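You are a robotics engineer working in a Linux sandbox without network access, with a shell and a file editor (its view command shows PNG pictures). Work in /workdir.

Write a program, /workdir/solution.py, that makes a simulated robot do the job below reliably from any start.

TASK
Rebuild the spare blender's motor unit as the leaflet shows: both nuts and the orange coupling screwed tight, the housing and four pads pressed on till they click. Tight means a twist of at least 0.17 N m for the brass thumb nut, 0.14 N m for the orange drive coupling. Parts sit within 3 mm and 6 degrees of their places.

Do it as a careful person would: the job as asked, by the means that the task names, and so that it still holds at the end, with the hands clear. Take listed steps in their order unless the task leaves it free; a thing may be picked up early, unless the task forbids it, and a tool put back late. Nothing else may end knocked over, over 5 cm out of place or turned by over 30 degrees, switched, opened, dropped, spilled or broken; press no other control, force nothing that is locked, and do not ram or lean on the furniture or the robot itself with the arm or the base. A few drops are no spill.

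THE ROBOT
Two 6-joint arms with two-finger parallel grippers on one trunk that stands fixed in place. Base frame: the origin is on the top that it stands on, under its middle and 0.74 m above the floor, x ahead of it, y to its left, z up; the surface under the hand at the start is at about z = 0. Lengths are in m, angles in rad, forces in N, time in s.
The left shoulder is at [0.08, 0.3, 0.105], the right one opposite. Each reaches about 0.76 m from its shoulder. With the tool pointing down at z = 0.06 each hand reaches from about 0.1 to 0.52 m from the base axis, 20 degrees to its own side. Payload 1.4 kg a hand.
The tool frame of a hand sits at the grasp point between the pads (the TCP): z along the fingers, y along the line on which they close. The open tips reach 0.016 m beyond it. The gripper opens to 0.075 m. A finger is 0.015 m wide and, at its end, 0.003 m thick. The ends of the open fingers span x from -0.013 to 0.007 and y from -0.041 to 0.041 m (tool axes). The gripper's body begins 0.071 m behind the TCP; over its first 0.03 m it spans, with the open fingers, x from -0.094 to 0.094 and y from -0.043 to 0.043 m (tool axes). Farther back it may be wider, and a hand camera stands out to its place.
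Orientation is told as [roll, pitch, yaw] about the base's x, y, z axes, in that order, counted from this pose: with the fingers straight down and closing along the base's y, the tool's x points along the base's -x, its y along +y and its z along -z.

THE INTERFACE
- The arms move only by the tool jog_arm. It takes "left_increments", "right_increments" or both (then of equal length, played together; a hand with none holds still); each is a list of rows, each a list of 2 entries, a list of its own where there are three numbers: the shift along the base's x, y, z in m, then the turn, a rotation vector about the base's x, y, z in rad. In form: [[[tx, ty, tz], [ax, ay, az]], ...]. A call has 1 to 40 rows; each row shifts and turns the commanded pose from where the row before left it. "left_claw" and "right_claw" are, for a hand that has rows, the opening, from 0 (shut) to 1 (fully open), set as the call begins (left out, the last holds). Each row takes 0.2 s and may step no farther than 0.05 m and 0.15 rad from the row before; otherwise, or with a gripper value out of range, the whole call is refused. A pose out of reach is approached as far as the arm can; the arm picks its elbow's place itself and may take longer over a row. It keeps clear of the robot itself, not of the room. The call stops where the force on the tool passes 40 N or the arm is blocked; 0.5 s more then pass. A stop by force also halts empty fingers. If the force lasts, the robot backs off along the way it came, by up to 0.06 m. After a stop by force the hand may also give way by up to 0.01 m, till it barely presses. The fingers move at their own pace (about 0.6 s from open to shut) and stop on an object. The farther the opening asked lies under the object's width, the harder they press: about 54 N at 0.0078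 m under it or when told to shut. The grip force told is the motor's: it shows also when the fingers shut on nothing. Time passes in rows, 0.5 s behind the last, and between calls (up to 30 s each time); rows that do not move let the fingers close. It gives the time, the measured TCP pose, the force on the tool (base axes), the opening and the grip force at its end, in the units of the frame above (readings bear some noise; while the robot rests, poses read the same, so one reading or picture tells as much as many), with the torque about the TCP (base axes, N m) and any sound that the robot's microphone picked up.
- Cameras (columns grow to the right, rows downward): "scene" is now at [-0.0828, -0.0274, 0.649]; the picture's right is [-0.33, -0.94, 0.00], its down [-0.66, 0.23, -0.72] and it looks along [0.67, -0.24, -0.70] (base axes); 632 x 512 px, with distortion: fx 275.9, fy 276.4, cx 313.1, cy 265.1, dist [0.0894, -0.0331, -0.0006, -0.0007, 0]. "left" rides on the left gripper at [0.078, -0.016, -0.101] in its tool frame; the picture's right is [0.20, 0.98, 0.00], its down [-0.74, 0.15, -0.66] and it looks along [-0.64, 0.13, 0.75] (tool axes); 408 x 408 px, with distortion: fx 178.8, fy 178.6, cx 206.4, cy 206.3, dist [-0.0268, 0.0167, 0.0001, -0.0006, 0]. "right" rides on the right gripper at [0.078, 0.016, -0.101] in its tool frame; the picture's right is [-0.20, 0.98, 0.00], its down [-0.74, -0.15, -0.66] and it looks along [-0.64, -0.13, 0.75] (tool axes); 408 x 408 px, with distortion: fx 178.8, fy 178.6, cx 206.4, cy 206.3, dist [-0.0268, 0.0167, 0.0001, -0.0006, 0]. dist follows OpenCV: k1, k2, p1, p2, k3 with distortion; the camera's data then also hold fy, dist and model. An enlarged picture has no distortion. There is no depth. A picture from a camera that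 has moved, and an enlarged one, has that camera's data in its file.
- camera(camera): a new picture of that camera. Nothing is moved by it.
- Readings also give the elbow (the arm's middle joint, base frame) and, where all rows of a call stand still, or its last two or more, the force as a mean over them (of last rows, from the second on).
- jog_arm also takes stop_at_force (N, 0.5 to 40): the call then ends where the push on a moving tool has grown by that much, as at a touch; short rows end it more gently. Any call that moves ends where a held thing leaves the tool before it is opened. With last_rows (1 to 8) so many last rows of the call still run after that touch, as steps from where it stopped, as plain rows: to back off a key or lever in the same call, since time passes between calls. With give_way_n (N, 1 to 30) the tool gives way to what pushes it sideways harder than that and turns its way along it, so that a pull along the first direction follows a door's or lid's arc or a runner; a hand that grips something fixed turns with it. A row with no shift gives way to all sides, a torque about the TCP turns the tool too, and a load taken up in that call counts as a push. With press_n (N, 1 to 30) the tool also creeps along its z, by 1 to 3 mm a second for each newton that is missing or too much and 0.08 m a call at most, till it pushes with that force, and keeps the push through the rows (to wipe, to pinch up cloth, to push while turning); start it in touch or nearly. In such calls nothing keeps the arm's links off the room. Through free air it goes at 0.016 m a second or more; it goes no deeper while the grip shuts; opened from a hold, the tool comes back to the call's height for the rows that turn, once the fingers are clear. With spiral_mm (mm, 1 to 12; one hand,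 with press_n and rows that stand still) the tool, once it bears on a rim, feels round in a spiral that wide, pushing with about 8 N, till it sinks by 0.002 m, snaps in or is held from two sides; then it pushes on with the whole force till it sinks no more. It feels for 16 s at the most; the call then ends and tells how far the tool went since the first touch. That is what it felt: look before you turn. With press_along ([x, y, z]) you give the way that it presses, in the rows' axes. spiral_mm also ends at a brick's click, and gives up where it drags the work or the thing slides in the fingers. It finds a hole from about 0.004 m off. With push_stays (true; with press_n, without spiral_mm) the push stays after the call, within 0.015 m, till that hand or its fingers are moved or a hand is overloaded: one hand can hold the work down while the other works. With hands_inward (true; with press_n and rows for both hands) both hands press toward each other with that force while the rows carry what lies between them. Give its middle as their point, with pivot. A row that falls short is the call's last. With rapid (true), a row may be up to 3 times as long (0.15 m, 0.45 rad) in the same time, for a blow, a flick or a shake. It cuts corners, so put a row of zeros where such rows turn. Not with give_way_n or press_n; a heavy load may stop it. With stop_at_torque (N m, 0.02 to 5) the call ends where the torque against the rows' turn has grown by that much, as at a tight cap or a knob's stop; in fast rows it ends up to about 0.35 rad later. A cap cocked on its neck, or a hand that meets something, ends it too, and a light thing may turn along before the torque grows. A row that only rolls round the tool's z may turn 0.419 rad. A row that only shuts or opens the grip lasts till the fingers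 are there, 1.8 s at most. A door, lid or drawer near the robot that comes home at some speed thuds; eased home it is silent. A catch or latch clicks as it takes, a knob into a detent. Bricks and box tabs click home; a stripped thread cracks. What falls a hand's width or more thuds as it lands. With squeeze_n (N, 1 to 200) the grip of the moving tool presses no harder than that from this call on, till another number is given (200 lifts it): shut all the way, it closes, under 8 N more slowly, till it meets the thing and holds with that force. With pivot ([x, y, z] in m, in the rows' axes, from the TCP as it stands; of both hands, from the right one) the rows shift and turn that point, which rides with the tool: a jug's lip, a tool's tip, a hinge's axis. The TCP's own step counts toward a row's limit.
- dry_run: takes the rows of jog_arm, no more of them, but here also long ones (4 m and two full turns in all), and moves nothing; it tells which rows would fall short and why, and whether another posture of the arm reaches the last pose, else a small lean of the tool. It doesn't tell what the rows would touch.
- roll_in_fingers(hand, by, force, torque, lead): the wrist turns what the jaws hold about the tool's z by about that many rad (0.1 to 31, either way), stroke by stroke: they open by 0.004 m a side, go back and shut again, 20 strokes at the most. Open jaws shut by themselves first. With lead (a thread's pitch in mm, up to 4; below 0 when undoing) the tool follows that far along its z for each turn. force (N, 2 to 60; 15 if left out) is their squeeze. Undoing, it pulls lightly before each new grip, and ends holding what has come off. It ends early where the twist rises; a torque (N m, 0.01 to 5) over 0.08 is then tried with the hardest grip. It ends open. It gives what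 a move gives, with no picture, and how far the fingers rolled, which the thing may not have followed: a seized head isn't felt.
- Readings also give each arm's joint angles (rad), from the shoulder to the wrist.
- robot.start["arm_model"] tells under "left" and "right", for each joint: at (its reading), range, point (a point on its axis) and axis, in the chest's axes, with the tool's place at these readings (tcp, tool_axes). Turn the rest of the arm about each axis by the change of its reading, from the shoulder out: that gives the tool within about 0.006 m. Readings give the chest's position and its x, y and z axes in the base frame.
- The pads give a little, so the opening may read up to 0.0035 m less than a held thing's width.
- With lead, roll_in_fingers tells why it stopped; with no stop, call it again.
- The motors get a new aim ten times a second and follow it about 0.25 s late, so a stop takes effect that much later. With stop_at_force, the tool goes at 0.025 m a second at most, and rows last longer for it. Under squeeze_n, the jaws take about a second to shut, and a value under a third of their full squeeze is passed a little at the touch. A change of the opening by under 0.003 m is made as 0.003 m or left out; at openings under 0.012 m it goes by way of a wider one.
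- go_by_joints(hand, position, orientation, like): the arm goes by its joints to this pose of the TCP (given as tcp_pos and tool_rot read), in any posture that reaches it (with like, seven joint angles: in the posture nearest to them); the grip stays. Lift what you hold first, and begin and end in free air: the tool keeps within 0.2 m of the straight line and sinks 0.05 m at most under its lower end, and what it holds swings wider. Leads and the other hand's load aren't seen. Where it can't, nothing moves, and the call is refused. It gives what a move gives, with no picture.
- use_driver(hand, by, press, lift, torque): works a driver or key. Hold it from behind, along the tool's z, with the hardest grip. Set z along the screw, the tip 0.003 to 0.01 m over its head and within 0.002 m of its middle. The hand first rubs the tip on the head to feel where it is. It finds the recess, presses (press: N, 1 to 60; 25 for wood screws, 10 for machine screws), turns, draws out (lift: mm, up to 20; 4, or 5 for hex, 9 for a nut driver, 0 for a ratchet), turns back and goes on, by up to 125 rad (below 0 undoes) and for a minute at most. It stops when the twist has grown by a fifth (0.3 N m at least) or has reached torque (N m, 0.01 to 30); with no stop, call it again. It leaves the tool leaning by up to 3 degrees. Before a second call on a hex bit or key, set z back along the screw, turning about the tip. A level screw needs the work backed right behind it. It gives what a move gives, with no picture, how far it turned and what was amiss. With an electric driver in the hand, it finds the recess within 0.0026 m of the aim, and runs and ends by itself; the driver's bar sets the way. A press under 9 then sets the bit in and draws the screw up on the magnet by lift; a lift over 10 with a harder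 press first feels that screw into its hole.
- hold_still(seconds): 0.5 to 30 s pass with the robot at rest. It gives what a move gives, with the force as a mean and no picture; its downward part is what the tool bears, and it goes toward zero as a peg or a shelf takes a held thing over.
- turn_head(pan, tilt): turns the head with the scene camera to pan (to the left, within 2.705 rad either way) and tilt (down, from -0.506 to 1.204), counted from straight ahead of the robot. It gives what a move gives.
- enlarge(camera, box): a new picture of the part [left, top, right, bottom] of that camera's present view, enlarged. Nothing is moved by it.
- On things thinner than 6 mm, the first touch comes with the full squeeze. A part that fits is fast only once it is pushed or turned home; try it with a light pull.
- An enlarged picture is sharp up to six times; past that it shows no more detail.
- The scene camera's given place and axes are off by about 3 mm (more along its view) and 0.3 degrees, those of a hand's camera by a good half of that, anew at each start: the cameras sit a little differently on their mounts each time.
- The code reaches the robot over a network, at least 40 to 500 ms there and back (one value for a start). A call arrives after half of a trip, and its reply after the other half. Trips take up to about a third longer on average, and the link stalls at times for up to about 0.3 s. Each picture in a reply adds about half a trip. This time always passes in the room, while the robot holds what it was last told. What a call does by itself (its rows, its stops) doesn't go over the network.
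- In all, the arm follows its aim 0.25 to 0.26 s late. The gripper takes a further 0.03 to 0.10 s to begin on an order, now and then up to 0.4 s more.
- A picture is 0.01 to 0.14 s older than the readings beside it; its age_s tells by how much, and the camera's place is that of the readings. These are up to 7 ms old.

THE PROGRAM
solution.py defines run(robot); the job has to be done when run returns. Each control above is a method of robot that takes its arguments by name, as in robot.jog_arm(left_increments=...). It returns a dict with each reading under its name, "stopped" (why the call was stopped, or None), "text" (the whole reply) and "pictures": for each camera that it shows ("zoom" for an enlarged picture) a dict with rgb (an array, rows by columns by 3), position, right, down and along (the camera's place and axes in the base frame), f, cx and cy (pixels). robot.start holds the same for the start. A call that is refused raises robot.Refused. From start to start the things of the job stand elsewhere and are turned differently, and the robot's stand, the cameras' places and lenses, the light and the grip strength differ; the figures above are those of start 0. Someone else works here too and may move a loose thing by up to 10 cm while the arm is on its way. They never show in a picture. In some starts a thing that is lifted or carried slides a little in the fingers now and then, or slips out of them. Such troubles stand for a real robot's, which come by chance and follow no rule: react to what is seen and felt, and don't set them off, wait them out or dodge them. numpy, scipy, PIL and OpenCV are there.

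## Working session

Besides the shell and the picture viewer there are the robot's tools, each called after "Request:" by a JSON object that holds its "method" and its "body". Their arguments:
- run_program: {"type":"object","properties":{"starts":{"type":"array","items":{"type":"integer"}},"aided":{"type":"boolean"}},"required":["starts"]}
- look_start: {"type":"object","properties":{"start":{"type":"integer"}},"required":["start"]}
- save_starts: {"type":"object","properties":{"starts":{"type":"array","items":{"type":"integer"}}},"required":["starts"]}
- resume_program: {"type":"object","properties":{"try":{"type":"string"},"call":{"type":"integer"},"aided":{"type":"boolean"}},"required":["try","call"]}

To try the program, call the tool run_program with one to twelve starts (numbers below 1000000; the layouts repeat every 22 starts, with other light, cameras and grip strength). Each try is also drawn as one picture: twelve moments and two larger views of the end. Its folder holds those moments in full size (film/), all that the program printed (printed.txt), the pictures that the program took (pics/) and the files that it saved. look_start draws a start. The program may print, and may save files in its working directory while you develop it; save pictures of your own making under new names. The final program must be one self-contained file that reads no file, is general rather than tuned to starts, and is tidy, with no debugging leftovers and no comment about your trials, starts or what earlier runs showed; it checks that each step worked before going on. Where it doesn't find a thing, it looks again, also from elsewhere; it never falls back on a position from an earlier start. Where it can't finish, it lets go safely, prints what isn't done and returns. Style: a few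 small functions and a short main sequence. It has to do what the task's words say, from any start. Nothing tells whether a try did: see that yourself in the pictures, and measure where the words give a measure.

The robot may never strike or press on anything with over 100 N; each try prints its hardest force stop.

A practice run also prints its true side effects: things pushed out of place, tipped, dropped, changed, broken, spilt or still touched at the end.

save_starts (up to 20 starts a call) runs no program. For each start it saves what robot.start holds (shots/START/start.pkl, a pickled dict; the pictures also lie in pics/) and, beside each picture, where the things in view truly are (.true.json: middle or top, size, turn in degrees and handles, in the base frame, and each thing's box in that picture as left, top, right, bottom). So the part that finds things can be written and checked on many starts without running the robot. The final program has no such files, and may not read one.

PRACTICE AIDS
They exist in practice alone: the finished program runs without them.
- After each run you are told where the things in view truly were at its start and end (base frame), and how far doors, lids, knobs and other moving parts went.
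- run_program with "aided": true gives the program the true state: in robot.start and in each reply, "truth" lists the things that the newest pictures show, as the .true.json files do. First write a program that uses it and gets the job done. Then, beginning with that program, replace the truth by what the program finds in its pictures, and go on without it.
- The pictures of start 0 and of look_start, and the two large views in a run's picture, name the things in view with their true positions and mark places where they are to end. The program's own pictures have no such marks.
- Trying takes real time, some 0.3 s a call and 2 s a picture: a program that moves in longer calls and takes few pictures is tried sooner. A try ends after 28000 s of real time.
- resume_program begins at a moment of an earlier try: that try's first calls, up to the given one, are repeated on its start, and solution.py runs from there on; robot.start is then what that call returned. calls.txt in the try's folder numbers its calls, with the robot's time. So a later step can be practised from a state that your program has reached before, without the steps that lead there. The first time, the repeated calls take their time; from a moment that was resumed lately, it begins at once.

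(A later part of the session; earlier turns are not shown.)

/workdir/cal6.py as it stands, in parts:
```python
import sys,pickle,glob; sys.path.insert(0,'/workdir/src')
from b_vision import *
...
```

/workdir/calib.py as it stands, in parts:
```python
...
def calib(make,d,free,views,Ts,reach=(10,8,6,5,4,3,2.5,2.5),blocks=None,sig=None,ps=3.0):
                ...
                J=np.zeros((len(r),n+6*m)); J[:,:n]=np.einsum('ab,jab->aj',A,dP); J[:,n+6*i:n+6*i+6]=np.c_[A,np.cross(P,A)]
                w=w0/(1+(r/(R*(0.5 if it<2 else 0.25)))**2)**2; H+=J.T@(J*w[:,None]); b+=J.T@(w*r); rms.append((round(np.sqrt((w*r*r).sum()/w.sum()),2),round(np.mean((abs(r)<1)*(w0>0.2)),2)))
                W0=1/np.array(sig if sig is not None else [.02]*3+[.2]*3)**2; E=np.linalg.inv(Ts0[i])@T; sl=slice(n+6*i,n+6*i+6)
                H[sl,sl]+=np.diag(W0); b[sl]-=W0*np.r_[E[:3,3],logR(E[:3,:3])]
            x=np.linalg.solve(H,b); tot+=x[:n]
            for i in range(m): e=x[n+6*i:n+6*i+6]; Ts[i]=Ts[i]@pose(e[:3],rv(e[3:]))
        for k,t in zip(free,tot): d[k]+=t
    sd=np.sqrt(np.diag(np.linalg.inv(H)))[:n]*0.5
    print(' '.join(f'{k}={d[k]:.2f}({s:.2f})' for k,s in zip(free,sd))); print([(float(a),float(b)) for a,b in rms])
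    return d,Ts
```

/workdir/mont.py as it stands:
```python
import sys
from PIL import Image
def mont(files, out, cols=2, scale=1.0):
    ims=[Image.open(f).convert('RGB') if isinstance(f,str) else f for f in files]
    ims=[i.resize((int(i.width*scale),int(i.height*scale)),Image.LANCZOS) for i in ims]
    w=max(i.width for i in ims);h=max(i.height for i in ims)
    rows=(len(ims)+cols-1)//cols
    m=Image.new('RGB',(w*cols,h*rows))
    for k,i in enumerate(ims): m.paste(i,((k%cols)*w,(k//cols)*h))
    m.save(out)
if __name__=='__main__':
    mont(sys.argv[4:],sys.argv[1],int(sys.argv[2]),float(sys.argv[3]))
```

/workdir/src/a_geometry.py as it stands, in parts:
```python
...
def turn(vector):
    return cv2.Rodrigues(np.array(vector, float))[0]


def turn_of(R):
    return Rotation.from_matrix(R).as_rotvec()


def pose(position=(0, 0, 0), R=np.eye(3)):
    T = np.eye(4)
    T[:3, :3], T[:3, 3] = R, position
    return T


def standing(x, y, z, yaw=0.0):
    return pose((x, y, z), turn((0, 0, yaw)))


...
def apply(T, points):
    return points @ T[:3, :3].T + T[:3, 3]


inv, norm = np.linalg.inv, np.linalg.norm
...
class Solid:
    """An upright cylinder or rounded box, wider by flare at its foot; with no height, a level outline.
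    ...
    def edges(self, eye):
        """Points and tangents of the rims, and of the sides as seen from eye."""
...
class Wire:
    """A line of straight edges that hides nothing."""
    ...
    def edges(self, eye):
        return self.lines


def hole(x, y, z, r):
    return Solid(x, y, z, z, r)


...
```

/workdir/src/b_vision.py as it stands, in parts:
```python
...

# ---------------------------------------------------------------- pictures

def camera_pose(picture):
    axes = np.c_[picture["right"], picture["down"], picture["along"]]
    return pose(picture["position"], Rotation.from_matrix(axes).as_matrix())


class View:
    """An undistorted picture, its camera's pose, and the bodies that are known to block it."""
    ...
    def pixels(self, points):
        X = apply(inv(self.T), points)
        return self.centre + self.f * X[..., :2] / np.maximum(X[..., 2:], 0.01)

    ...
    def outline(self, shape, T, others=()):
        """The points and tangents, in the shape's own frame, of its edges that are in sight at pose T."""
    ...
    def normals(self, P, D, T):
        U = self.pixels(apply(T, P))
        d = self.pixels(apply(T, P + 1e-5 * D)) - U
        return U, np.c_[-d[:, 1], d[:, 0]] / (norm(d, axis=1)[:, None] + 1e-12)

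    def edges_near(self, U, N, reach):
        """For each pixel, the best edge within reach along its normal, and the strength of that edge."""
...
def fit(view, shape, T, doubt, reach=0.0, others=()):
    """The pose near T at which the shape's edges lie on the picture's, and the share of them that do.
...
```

View /workdir/start0/pics/000_scene.png

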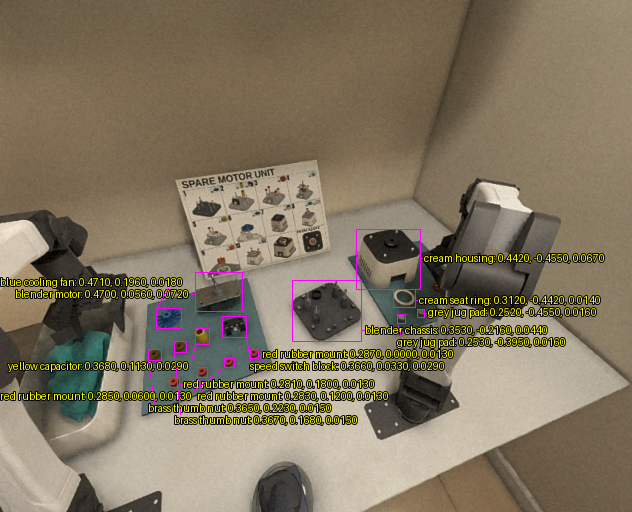

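```bash
cd /workdir && python -c "
import pickle
D=pickle.load(open('runs/005_start2/data.pkl','rb'))
for i,p in enumerate(D['pics']): print(i,p['cam'],p['tag'],p['rgb'].shape,end=' | ')
print()
for t in D['start']['truth']: print(t)
print(D['start']['arm_model'])
"; ls shots/2/pics
```

```text
0 scene scene (512, 632, 3) | 1 scene chassis (511, 632, 3) | 2 scene motor (511, 632, 3) | 3 scene housing (511, 632, 3) | 4 scene block (511, 632, 3) | 5 left ch0 (408, 408, 3) | 6 left chz0 (408, 408, 3) | 7 left ch1 (408, 408, 3) | 8 left chz1 (408, 408, 3) | 9 left ch2 (408, 408, 3) | 10 left chz2 (408, 408, 3) | 11 left ch3 (408, 408, 3) | 12 left chz3 (408, 408, 3) | 13 left block (408, 408, 3) | 14 left blockz (408, 408, 3) | 15 left capacitor (408, 408, 3) | 16 left capacitorz (408, 408, 3) | 17 left mount (408, 408, 3) | 18 left mountz (408, 408, 3) | 19 scene hand (511, 632, 3) | 20 left nut (408, 408, 3) | 21 left nutz (408, 408, 3) | 22 left fan (408, 408, 3) | 23 left fanz (408, 408, 3) | 24 left motor (408, 408, 3) | 25 left motorz (408, 408, 3) | 26 right pad (408, 408, 3) | 27 right padz (408, 408, 3) | 28 right ring (408, 408, 3) | 29 right ringz (408, 408, 3) | 30 right coupling (408, 408, 3) | 31 right couplingz (408, 408, 3) | 32 right washer (408, 408, 3) | 33 right washerz (408, 408, 3) | 34 right housing (408, 408, 3) | 35 right housingz (408, 408, 3) | 
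{'name': 'blender chassis', 'centre': [0.348, 0.065, 0.044], 'size': [0.158, 0.158, 0.088], 'yaw': -75.0, 'tilt': 0, 'foot_top_z': [0.0, 0.088]}
{'name': 'speed switch block', 'centre': [0.345, 0.25, 0.029], 'size': [0.05, 0.027, 0.042], 'yaw': -90.0, 'tilt': 0, 'foot_top_z': [0.008, 0.05]}
{'name': 'yellow capacitor', 'centre': [0.35, 0.33, 0.029], 'size': [0.022, 0.022, 0.042], 'yaw': -90.0, 'tilt': 0, 'foot_top_z': [0.008, 0.05]}
{'name': 'red rubber mount', 'centre': [0.265, 0.4, 0.013], 'size': [0.018, 0.018, 0.01], 'yaw': -90.0, 'tilt': 0, 'foot_top_z': [0.008, 0.018]}
{'name': 'red rubber mount', 'centre': [0.265, 0.34, 0.013], 'size': [0.018, 0.018, 0.01], 'yaw': -90.0, 'tilt': 0, 'foot_top_z': [0.008, 0.018]}
{'name': 'red rubber mount', 'centre': [0.265, 0.28, 0.013], 'size': [0.018, 0.018, 0.01], 'yaw': -90.0, 'tilt': 0, 'foot_top_z': [0.008, 0.018]}
{'name': 'red rubber mount', 'centre': [0.265, 0.22, 0.013], 'size': [0.018, 0.018, 0.01], 'yaw': -90.0, 'tilt': 0, 'foot_top_z': [0.008, 0.018]}
{'name': 'blender motor', 'centre': [0.45, 0.27, 0.072], 'size': [0.112, 0.064, 0.128], 'yaw': -90.0, 'tilt': 0, 'foot_top_z': [0.008, 0.136]}
{'name': 'blue cooling fan', 'centre': [0.455, 0.41, 0.018], 'size': [0.058, 0.058, 0.019], 'yaw': -90.0, 'tilt': 0, 'foot_top_z': [0.008, 0.027]}
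{'name': 'cream seat ring', 'centre': [0.306, -0.249, 0.014], 'size': [0.058, 0.058, 0.012], 'yaw': -87.0, 'tilt': 0, 'foot_top_z': [0.008, 0.02]}
{'name': 'green washer', 'centre': [0.4, -0.404, 0.018], 'size': [0.028, 0.028, 0.004], 'yaw': -87.0, 'tilt': 0, 'foot_top_z': [0.016, 0.02]}
{'name': 'brass thumb nut', 'centre': [0.35, 0.44, 0.015], 'size': [0.023, 0.023, 0.014], 'yaw': -90.0, 'tilt': 0, 'foot_top_z': [0.008, 0.022]}
{'name': 'brass thumb nut', 'centre': [0.35, 0.385, 0.015], 'size': [0.023, 0.023, 0.014], 'yaw': -90.0, 'tilt': 0, 'foot_top_z': [0.008, 0.022]}
{'name': 'cream housing', 'centre': [0.437, -0.251, 0.067], 'size': [0.15, 0.15, 0.118], 'yaw': -87.0, 'tilt': 0, 'foot_top_z': [0.008, 0.126]}
{'name': 'grey jug pad', 'centre': [0.244, -0.208, 0.016], 'size': [0.018, 0.018, 0.015], 'yaw': -87.0, 'tilt': 0, 'foot_top_z': [0.008, 0.023]}
{'name': 'grey jug pad', 'centre': [0.247, -0.268, 0.016], 'size': [0.018, 0.018, 0.015], 'yaw': -87.0, 'tilt': 0, 'foot_top_z': [0.008, 0.023]}
{'left': {'at': [0.00873, 0.44314, 0.0, 1.31999, 1.39173, 1.56329, 0.01117], 'range': [[-2.58309, 3.01942], [-1.53589, 2.05949], [0.0, 0.0], [0.03491, 3.05433], [-1.53589, 1.53589], [0.03491, 3.10669], [-2.05949, 2.05949]], 'point': [[0.06, 0.3, -0.0409], [0.08, 0.2998, 0.0], [0.08, 0.2998, 0.0], [0.1932, 0.2988, 0.2385], [0.4451, 0.2966, 0.2506], [0.4837, 0.2963, 0.1761], [0.4437, 0.2964, 0.1413]], 'axis': [[0.0, 0.0, -1.0], [0.0087, 1.0, 0.0], [0.0, 0.0, 0.0], [0.0087, 1.0, 0.0], [0.0087, 1.0, 0.0], [0.9999, -0.0087, -0.0132], [0.0132, 0.0074, 0.9999]], 'slides': [False, False, False, False, False, False, False], 'tcp': [0.398, 0.2953, 0.0109], 'tool_axes': [[-0.9999, -0.0024, 0.0133], [-0.0025, 1.0, -0.0074], [-0.0132, -0.0074, -0.9999]]}, 'right': {'at': [0.00506, 0.43145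, 0.0, 1.27688, 1.43379, 1.56434, 0.00942], 'range': [[-2.58309, 3.01942], [-1.53589, 2.05949], [0.0, 0.0], [0.03491, 3.05433], [-1.53589, 1.53589], [0.03491, 3.10669], [-2.05949, 2.05949]], 'point': [[0.06, -0.3, -0.0409], [0.08, -0.2999, 0.0], [0.08, -0.2999, 0.0], [0.1904, -0.2993, 0.2399], [0.4413, -0.298, 0.2657], [0.4808, -0.2979, 0.1917], [0.4412, -0.2978, 0.1564]], 'axis': [[0.0, 0.0, 1.0], [-0.0051, 1.0, 0.0], [0.0, 0.0, 0.0], [-0.0051, 1.0, 0.0], [-0.0051, 1.0, 0.0], [-1.0, -0.0051, 0.0004], [-0.0005, 0.0065, -1.0]], 'slides': [False, False, False, False, False, False, False], 'tcp': [0.3972, -0.2968, 0.0254], 'tool_axes': [[-1.0, 0.0044, 0.0005], [0.0044, 1.0, 0.0065], [-0.0005, 0.0065, -1.0]]}}
000_left.json
000_left.png
000_left.true.json
000_right.json
000_right.png
000_right.true.json
000_scene.json
000_scene.png
000_scene.true.json
```

```bash
cd /workdir && python -c "
import pickle
from PIL import Image
from mont import mont
D=pickle.load(open('runs/005_start2/data.pkl','rb'))
P=D['pics']
mont([Image.fromarray(P[i]['rgb']) for i in (6,14,16,18,21,23,25,27,29,31,33,35)],'/tmp/a.png',4)
mont([Image.fromarray(P[i]['rgb']) for i in (0,3,1,2)],'/tmp/b.png',2)
"
```

```text
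(no output)
```

View /tmp/a.png

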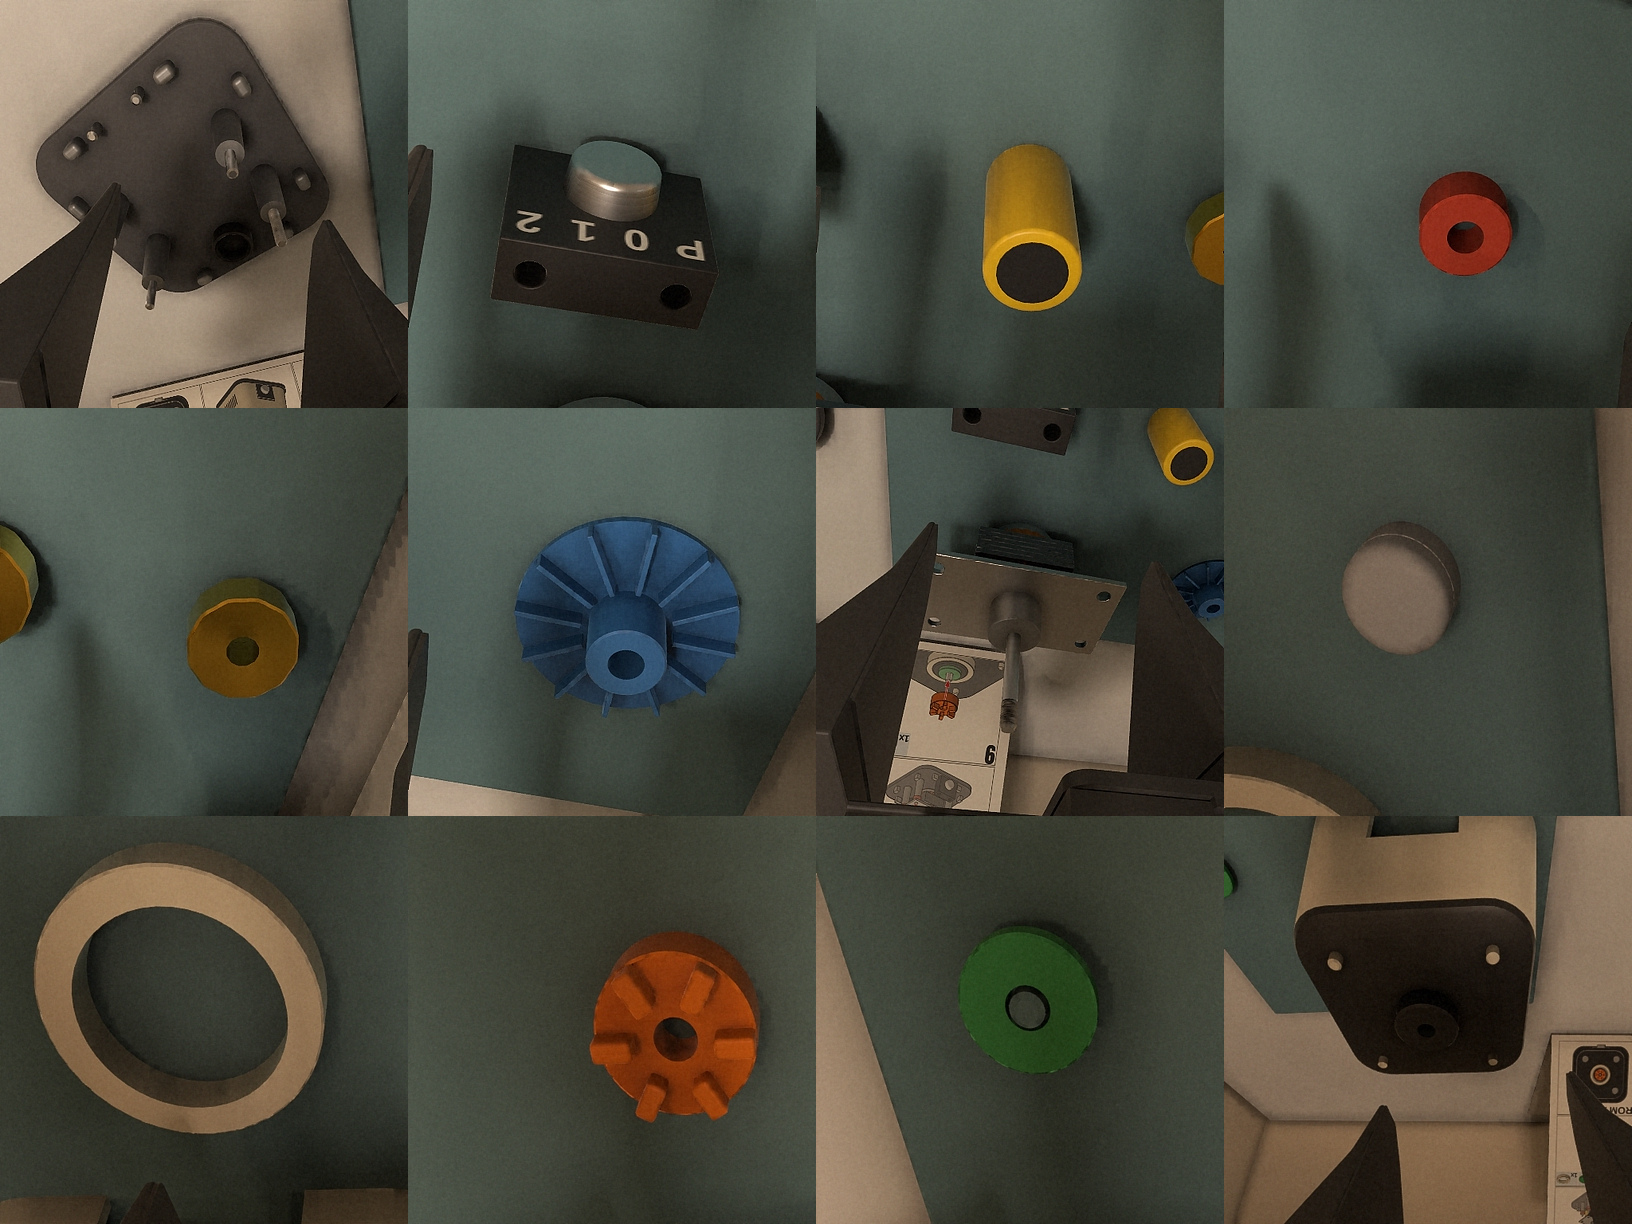

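View /tmp/b.png

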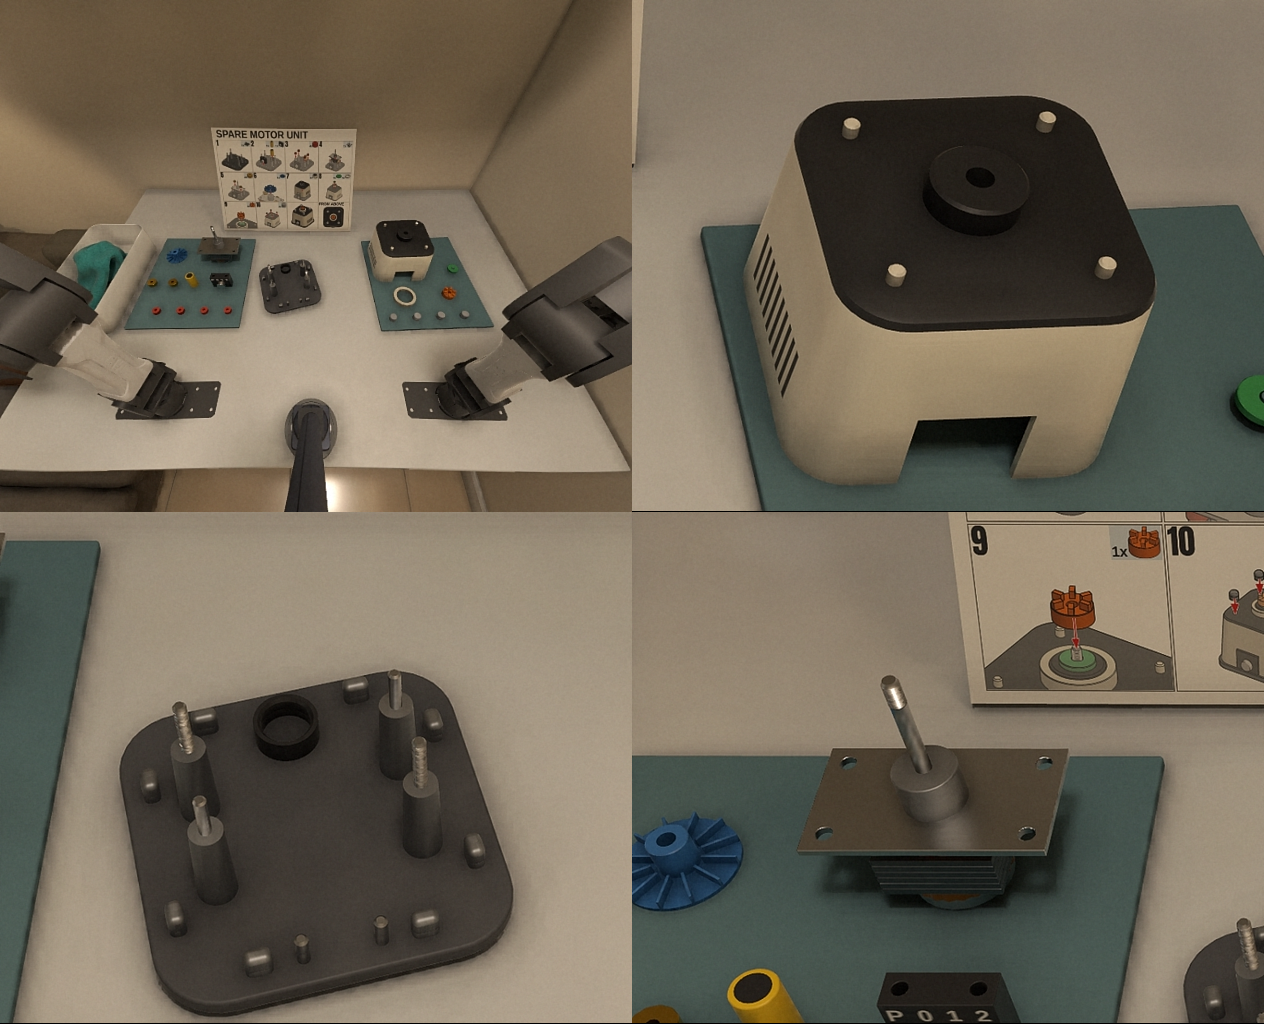

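```bash
cd /workdir && python -c "
import pickle,glob,json,numpy as np
from PIL import Image
from mont import mont
names=set()
for f in glob.glob('shots/*/pics/*.true.json'):
    j=json.load(open(f))
    for t in (j if isinstance(j,list) else j.get('things',j)): names.add(t['name'] if isinstance(t,dict) else t)
print(names)
ims=[]
for k in (0,1,2,3,4,6,7,8,9,10,11,12,13,14,15,16,17,18,19):
    ims.append(Image.open(f'shots/{k}/pics/000_scene.png').crop((0,130,560,470)).resize((400,243)))
mont(ims,'/tmp/a.png',4)
"
```

```text
{'cream housing', 'brass thumb nut', 'red rubber mount', 'blender motor', 'blue cooling fan', 'speed switch block', 'green washer', 'yellow capacitor', 'cream seat ring', 'blender chassis', 'grey jug pad'}
```

View /tmp/a.png

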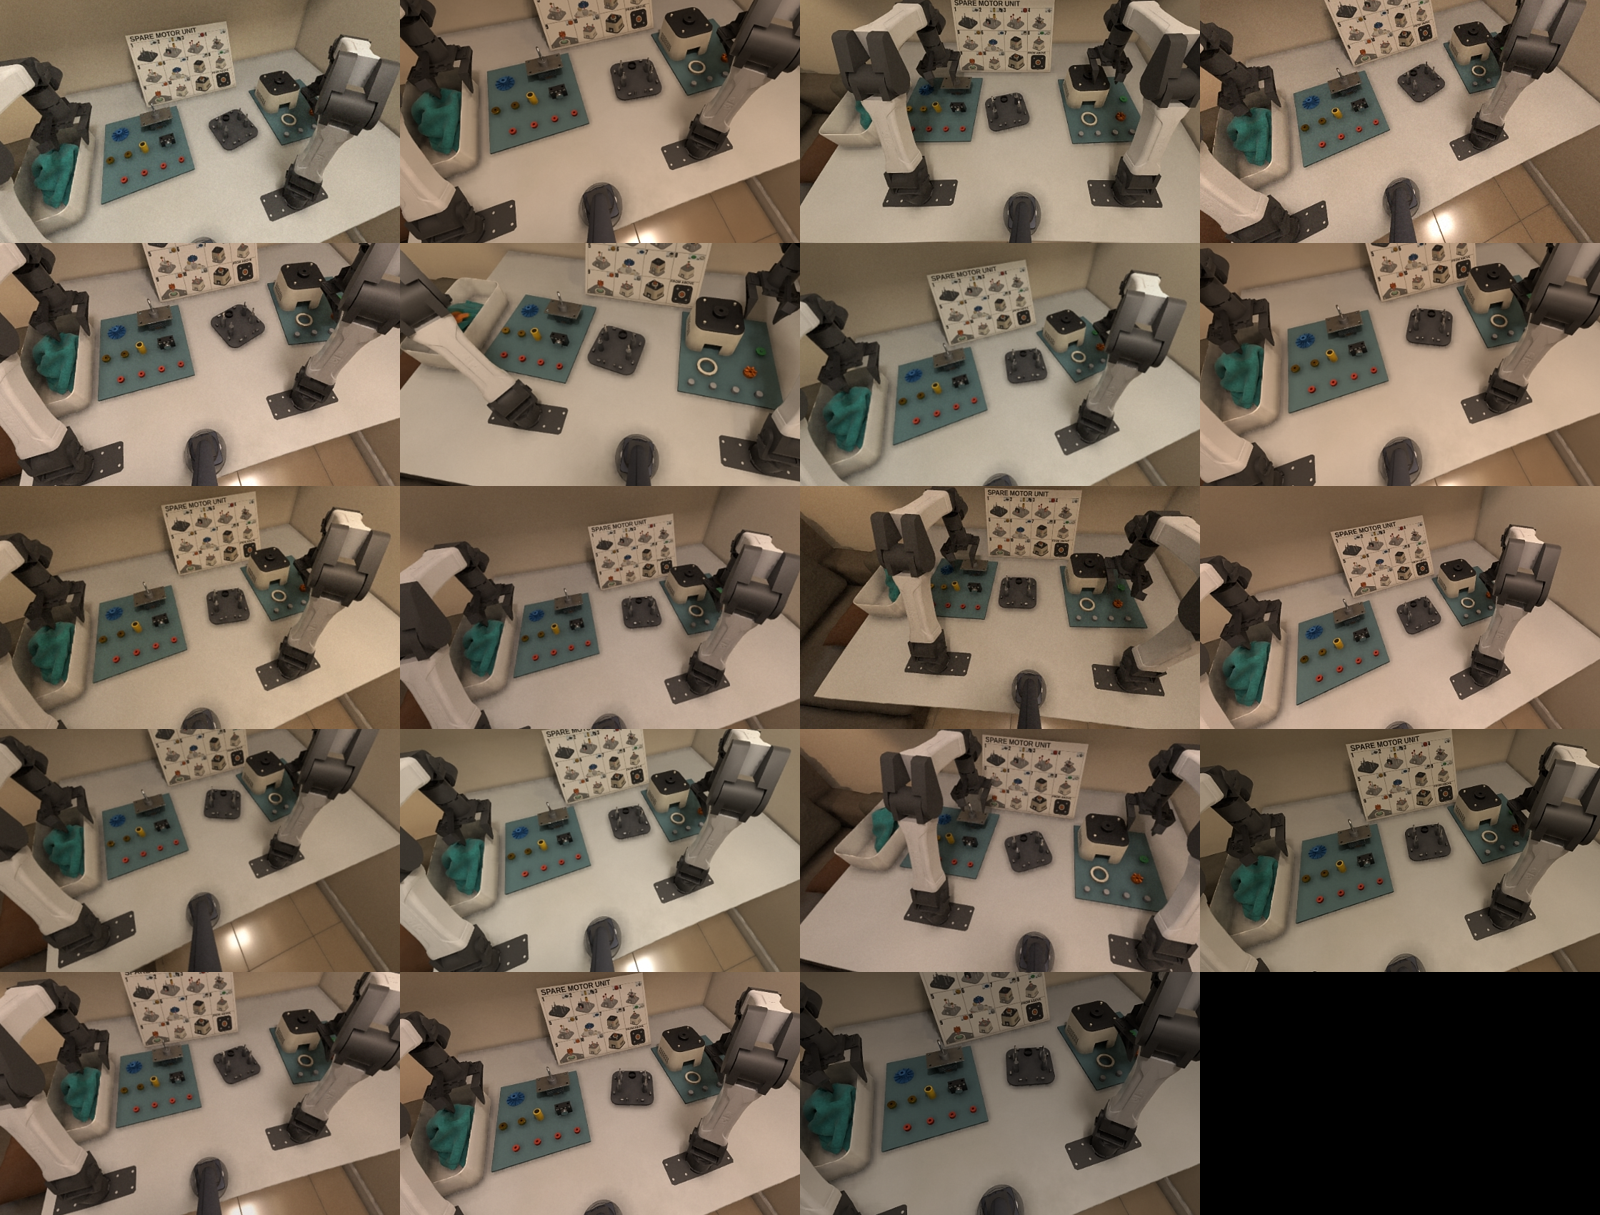

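```bash
cd /workdir && cat > /tmp/bk.py <<'E'
import sys,pickle; sys.path.insert(0,'/workdir/src'); sys.path.insert(0,'/workdir')
from b_vision import *
from PIL import Image
from mont import mont
def top(p,z,x0,x1,y0,y1,s=1000):
    X,Y=np.meshgrid(np.arange(x1,x0,-1/s),np.arange(y1,y0,-1/s),indexing='ij')
    P=np.stack([X,Y,0*X+z],-1); C=apply(inv(camera_pose(p)),P.reshape(-1,3))
    K=np.array([[p['f'],0,p['cx']],[0,p.get('fy',p['f']),p['cy']],[0,0,1]])
    U=cv2.projectPoints(C,np.zeros(3),np.zeros(3),K,np.array(p.get('dist',np.zeros(5)),float))[0].reshape(*X.shape,2).astype(np.float32)
    im=cv2.remap(p['rgb'],U[...,0],U[...,1],cv2.INTER_CUBIC); im=np.clip((im/255.)**0.7*290,0,255).astype(np.uint8)
    for y in np.arange(np.ceil(y0*20)/20,y1,0.05): cv2.line(im,(int((y1-y)*s),0),(int((y1-y)*s),15),(255,0,0)); cv2.putText(im,'%.2f'%y,(int((y1-y)*s)-14,26),0,0.35,(255,255,0))
    return Image.fromarray(im)
ims=[]
for k,(y0,y1) in ((0,(0.15,0.55)),):
    st=pickle.load(open(f'shots/{k}/start.pkl','rb'))
    for c in('scene','left'):
        for z in(0,0.05,0.08,0.11): ims.append(top(st['pictures'][c],z,0.15,0.6,y0,y1))
D=pickle.load(open('runs/005_start2/data.pkl','rb'))
for z in(0,0.05,0.08,0.11): ims.append(top(D['pics'][0],z,0.15,0.6,0.35,0.75))
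mont(ims,'/tmp/a.png',4)
E
python /tmp/bk.py
```

```text
(no output)
```

View /tmp/a.png

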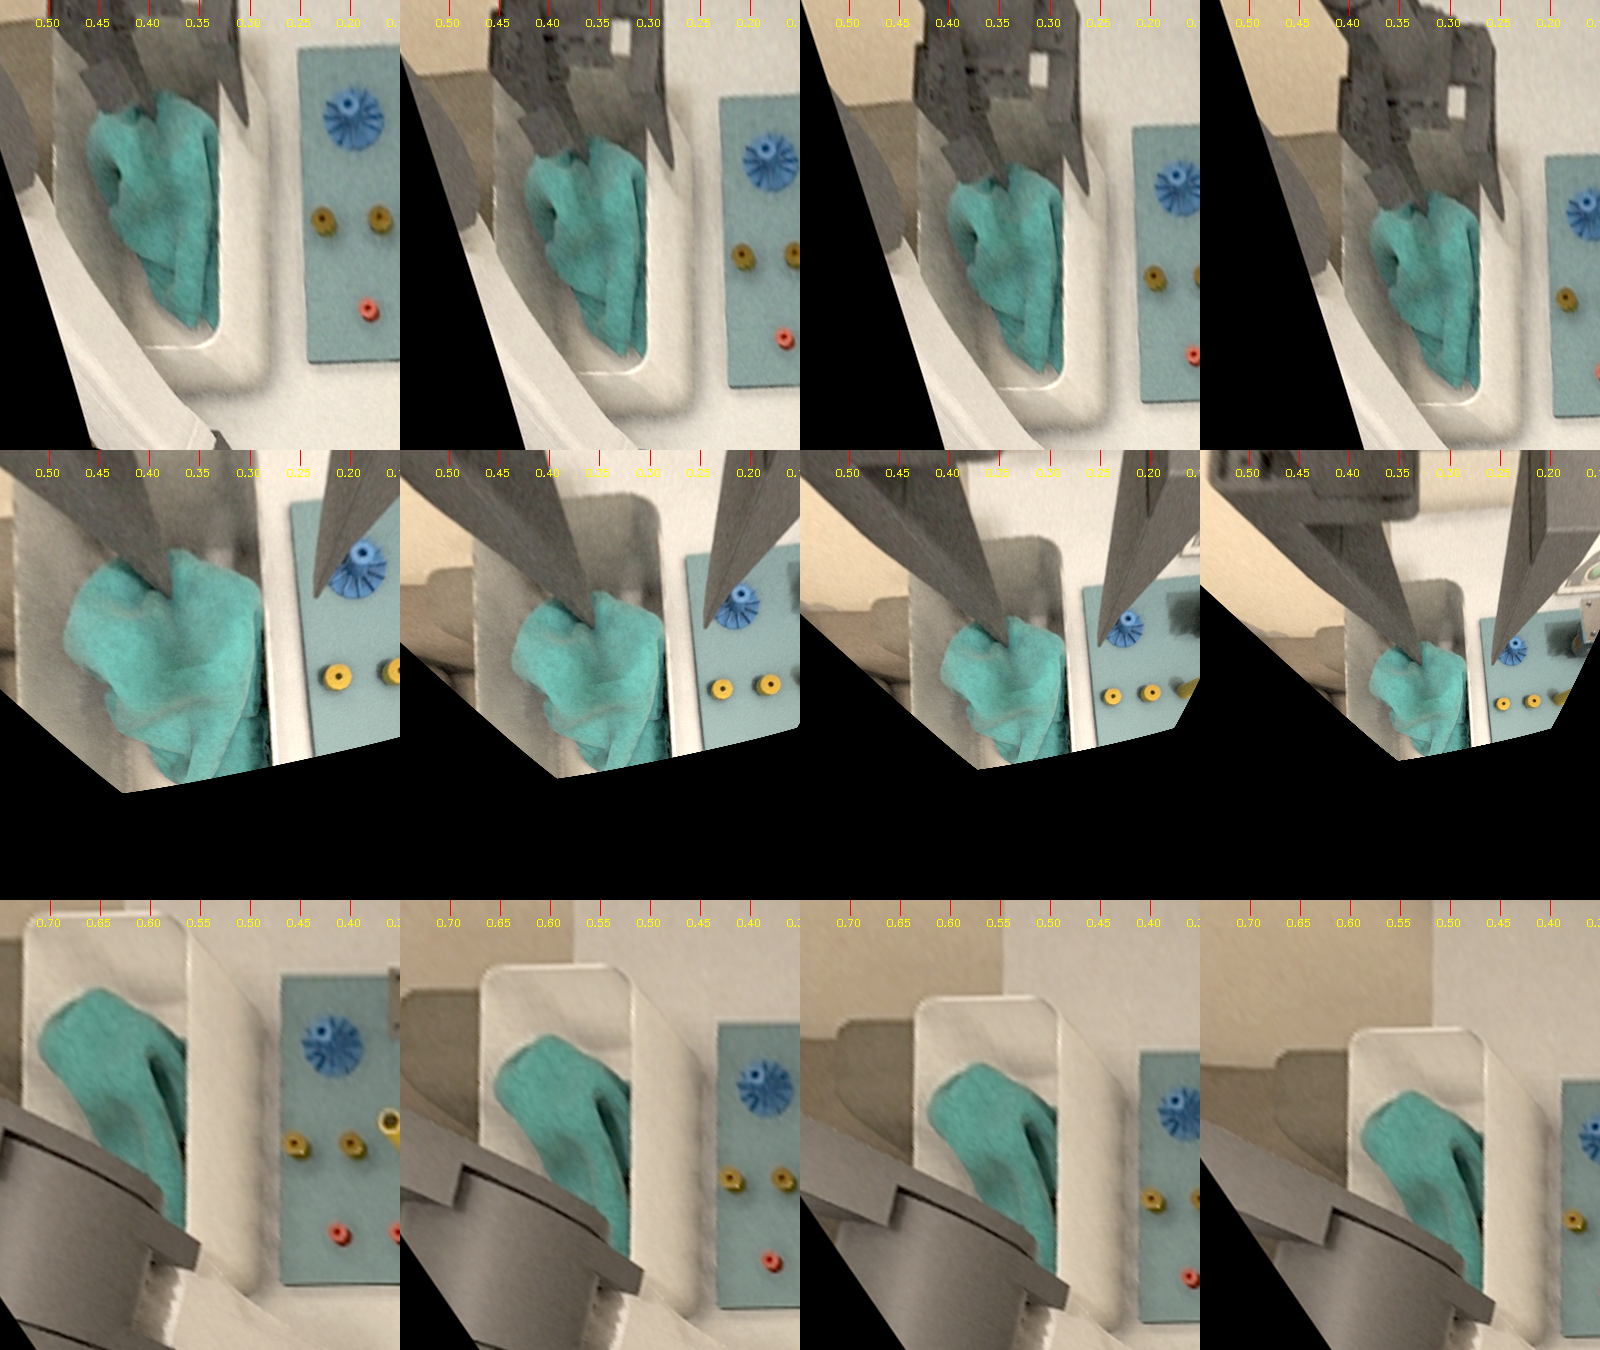

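```bash
cd /workdir && cat > viz.py <<'E'
import sys,pickle; sys.path.insert(0,'/workdir/src'); sys.path.insert(0,'/workdir')
from b_vision import *
from PIL import Image
from mont import mont
np.set_printoptions(linewidth=200,suppress=True,precision=2)
def draw(v,items,scale=1.5,others=(),text=''):
    im=cv2.resize(np.clip((v.rgb/255.)**0.6*280,0,255).astype(np.uint8),None,fx=scale,fy=scale,interpolation=cv2.INTER_CUBIC)
    for shape,T,col in items:
        for u in (v.pixels(apply(T,v.outline(shape,T,others)[0]))+0.5)*scale-0.5: cv2.circle(im,(int(round(u[0]*16)),int(round(u[1]*16))),11,col,-1,cv2.LINE_AA,4)
    cv2.putText(im,text,(4,14),0,0.45,(255,255,0))
    return Image.fromarray(im)
def calib(make,d,views,Ts,rounds=8,free=None):
    d=dict(d); free=free or list(d); n=len(free); m=len(views)
    from scipy.spatial import cKDTree
    for rnd in range(rounds):
        M=make(**d); win=max(2.5,8-1.2*rnd); H=np.zeros((n+6*m,)*2); b=np.zeros(n+6*m); H[:n,:n]=np.eye(n)*0.3; sc=[]
        for i,v in enumerate(views):
            Ts[i],s=fit(v,M,Ts[i],(.01,.01,.05,.05)); T=Ts[i]; sc.append(round(s,2)); eye=(inv(T)@v.T)[:3,3]
            pts=lambda M:np.vstack([e[0] for s in M for e in s.edges(eye)])
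            P,D=v.outline(M,T); U,N=v.normals(P,D,T); Q,g=v.edges_near(U,N,win); r=((Q-U)*N).sum(1); A0=pts(M); idx=cKDTree(A0).query(P)[1]
            J=np.zeros((len(P),n+6*m))
            for j,k in enumerate(free):
                for e in(1e-3,-1e-3):
                    A1=pts(make(**{**d,k:d[k]+e}))
                    if A1.shape==A0.shape and abs(A1-A0).max()<2e-5: J[:,j]=((v.pixels(apply(T,A1[idx]))-U)*N).sum(1)/e; break
            for j in range(6): e=np.eye(6)[j]*1e-6; J[:,n+6*i+j]=((v.pixels(apply(T@pose(e[:3],turn(e[3:])),P))-U)*N).sum(1)/1e-6
            w=np.clip((g-0.08)/0.25,0,1)/(1+(r/(0.4*win))**2)**2; H+=J.T@(J*w[:,None]); b+=J.T@(w*r); sl=slice(n+6*i,n+6*i+6); H[sl,sl]+=np.diag([1e4]*3+[400]*3)
        x=np.linalg.solve(H,b)
        for k,t in zip(free,x): d[k]+=t
        for i in range(m): e=x[n+6*i:n+6*i+6]; Ts[i]=Ts[i]@pose(e[:3],turn(e[3:]))
    sd=np.sqrt(np.diag(inv(H)))[:n]*0.5
    print(' '.join(f'{k}={d[k]:.2f}({s:.2f})' for k,s in zip(free,sd)),sc)
    return d,Ts
E
cat > cal7.py <<'E'
from viz import *
D=pickle.load(open('runs/005_start2/data.pkl','rb')); P=D['pics']
def make(H=75,R=28,h=66,r=26,zr=106,tr=3,zb=118,rb=21,rh=6,p=43,rp=4,zp=114,nw=26,nh=44,hw=66):
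    xn=-(H+(hw-H)*nh/(zr-tr))
    return [Solid(0,0,0,zr-tr,R-(H-hw),(hw,hw),H-hw,'tbs'),Solid(0,0,zr-tr,zr,r,(h,h),0,'t'),Solid(0,0,zr,zb,rb),hole(0,0,zb,rh),
      *[Solid(a*p,b*p,zr,zp,rp) for a in(1,-1) for b in(1,-1)],Wire((-H,-nw,0),(xn,-nw,nh),(xn,nw,nh),(-H,nw,0))]
d=dict(H=75,R=30,h=66,r=22,zr=106,tr=3,zb=118,rb=21,rh=6,p=43,rp=4,zp=114,nw=26,nh=44,hw=66)
T0=standing(0.437,-0.251,0.008,np.radians(3))
vs=[View(P[i],camera_pose(P[i])) for i in(3,35,34)]
Ts=[fit(v,make(**d),T0,(.01,.01,.05,.05),0.02)[0] for v in vs]
d,Ts=calib(make,d,vs,Ts,12,[k for k in d if k not in('H',)])
for T in Ts: print(T[:3,3]*1000,turn_of(T[:3,:3])*57.3)
mont([draw(v,[(make(**d),T,(0,255,0))]) for v,T in zip(vs[:2],Ts)]+[Image.fromarray(P[19]['rgb']).resize((948,766))],'/tmp/a.png',2)
E
python cal7.py
```

```text
R=30.53(0.12) h=66.37(0.05) r=27.06(0.13) zr=100.96(0.15) tr=4.74(0.07) zb=115.29(0.16) rb=21.01(0.03) rh=5.27(0.05) p=43.82(0.03) rp=3.54(0.02) zp=108.54(0.16) nw=25.99(0.03) nh=41.88(0.11) hw=66.99(0.05) [0.84, 0.92, 0.89]
[ 428.81 -245.09    6.67] [-0.14  0.35  2.74]
[ 427.06 -250.36    4.83] [0.24 2.2  2.8 ]
[ 428.89 -250.9     3.44] [0.2  2.15 2.72]
```

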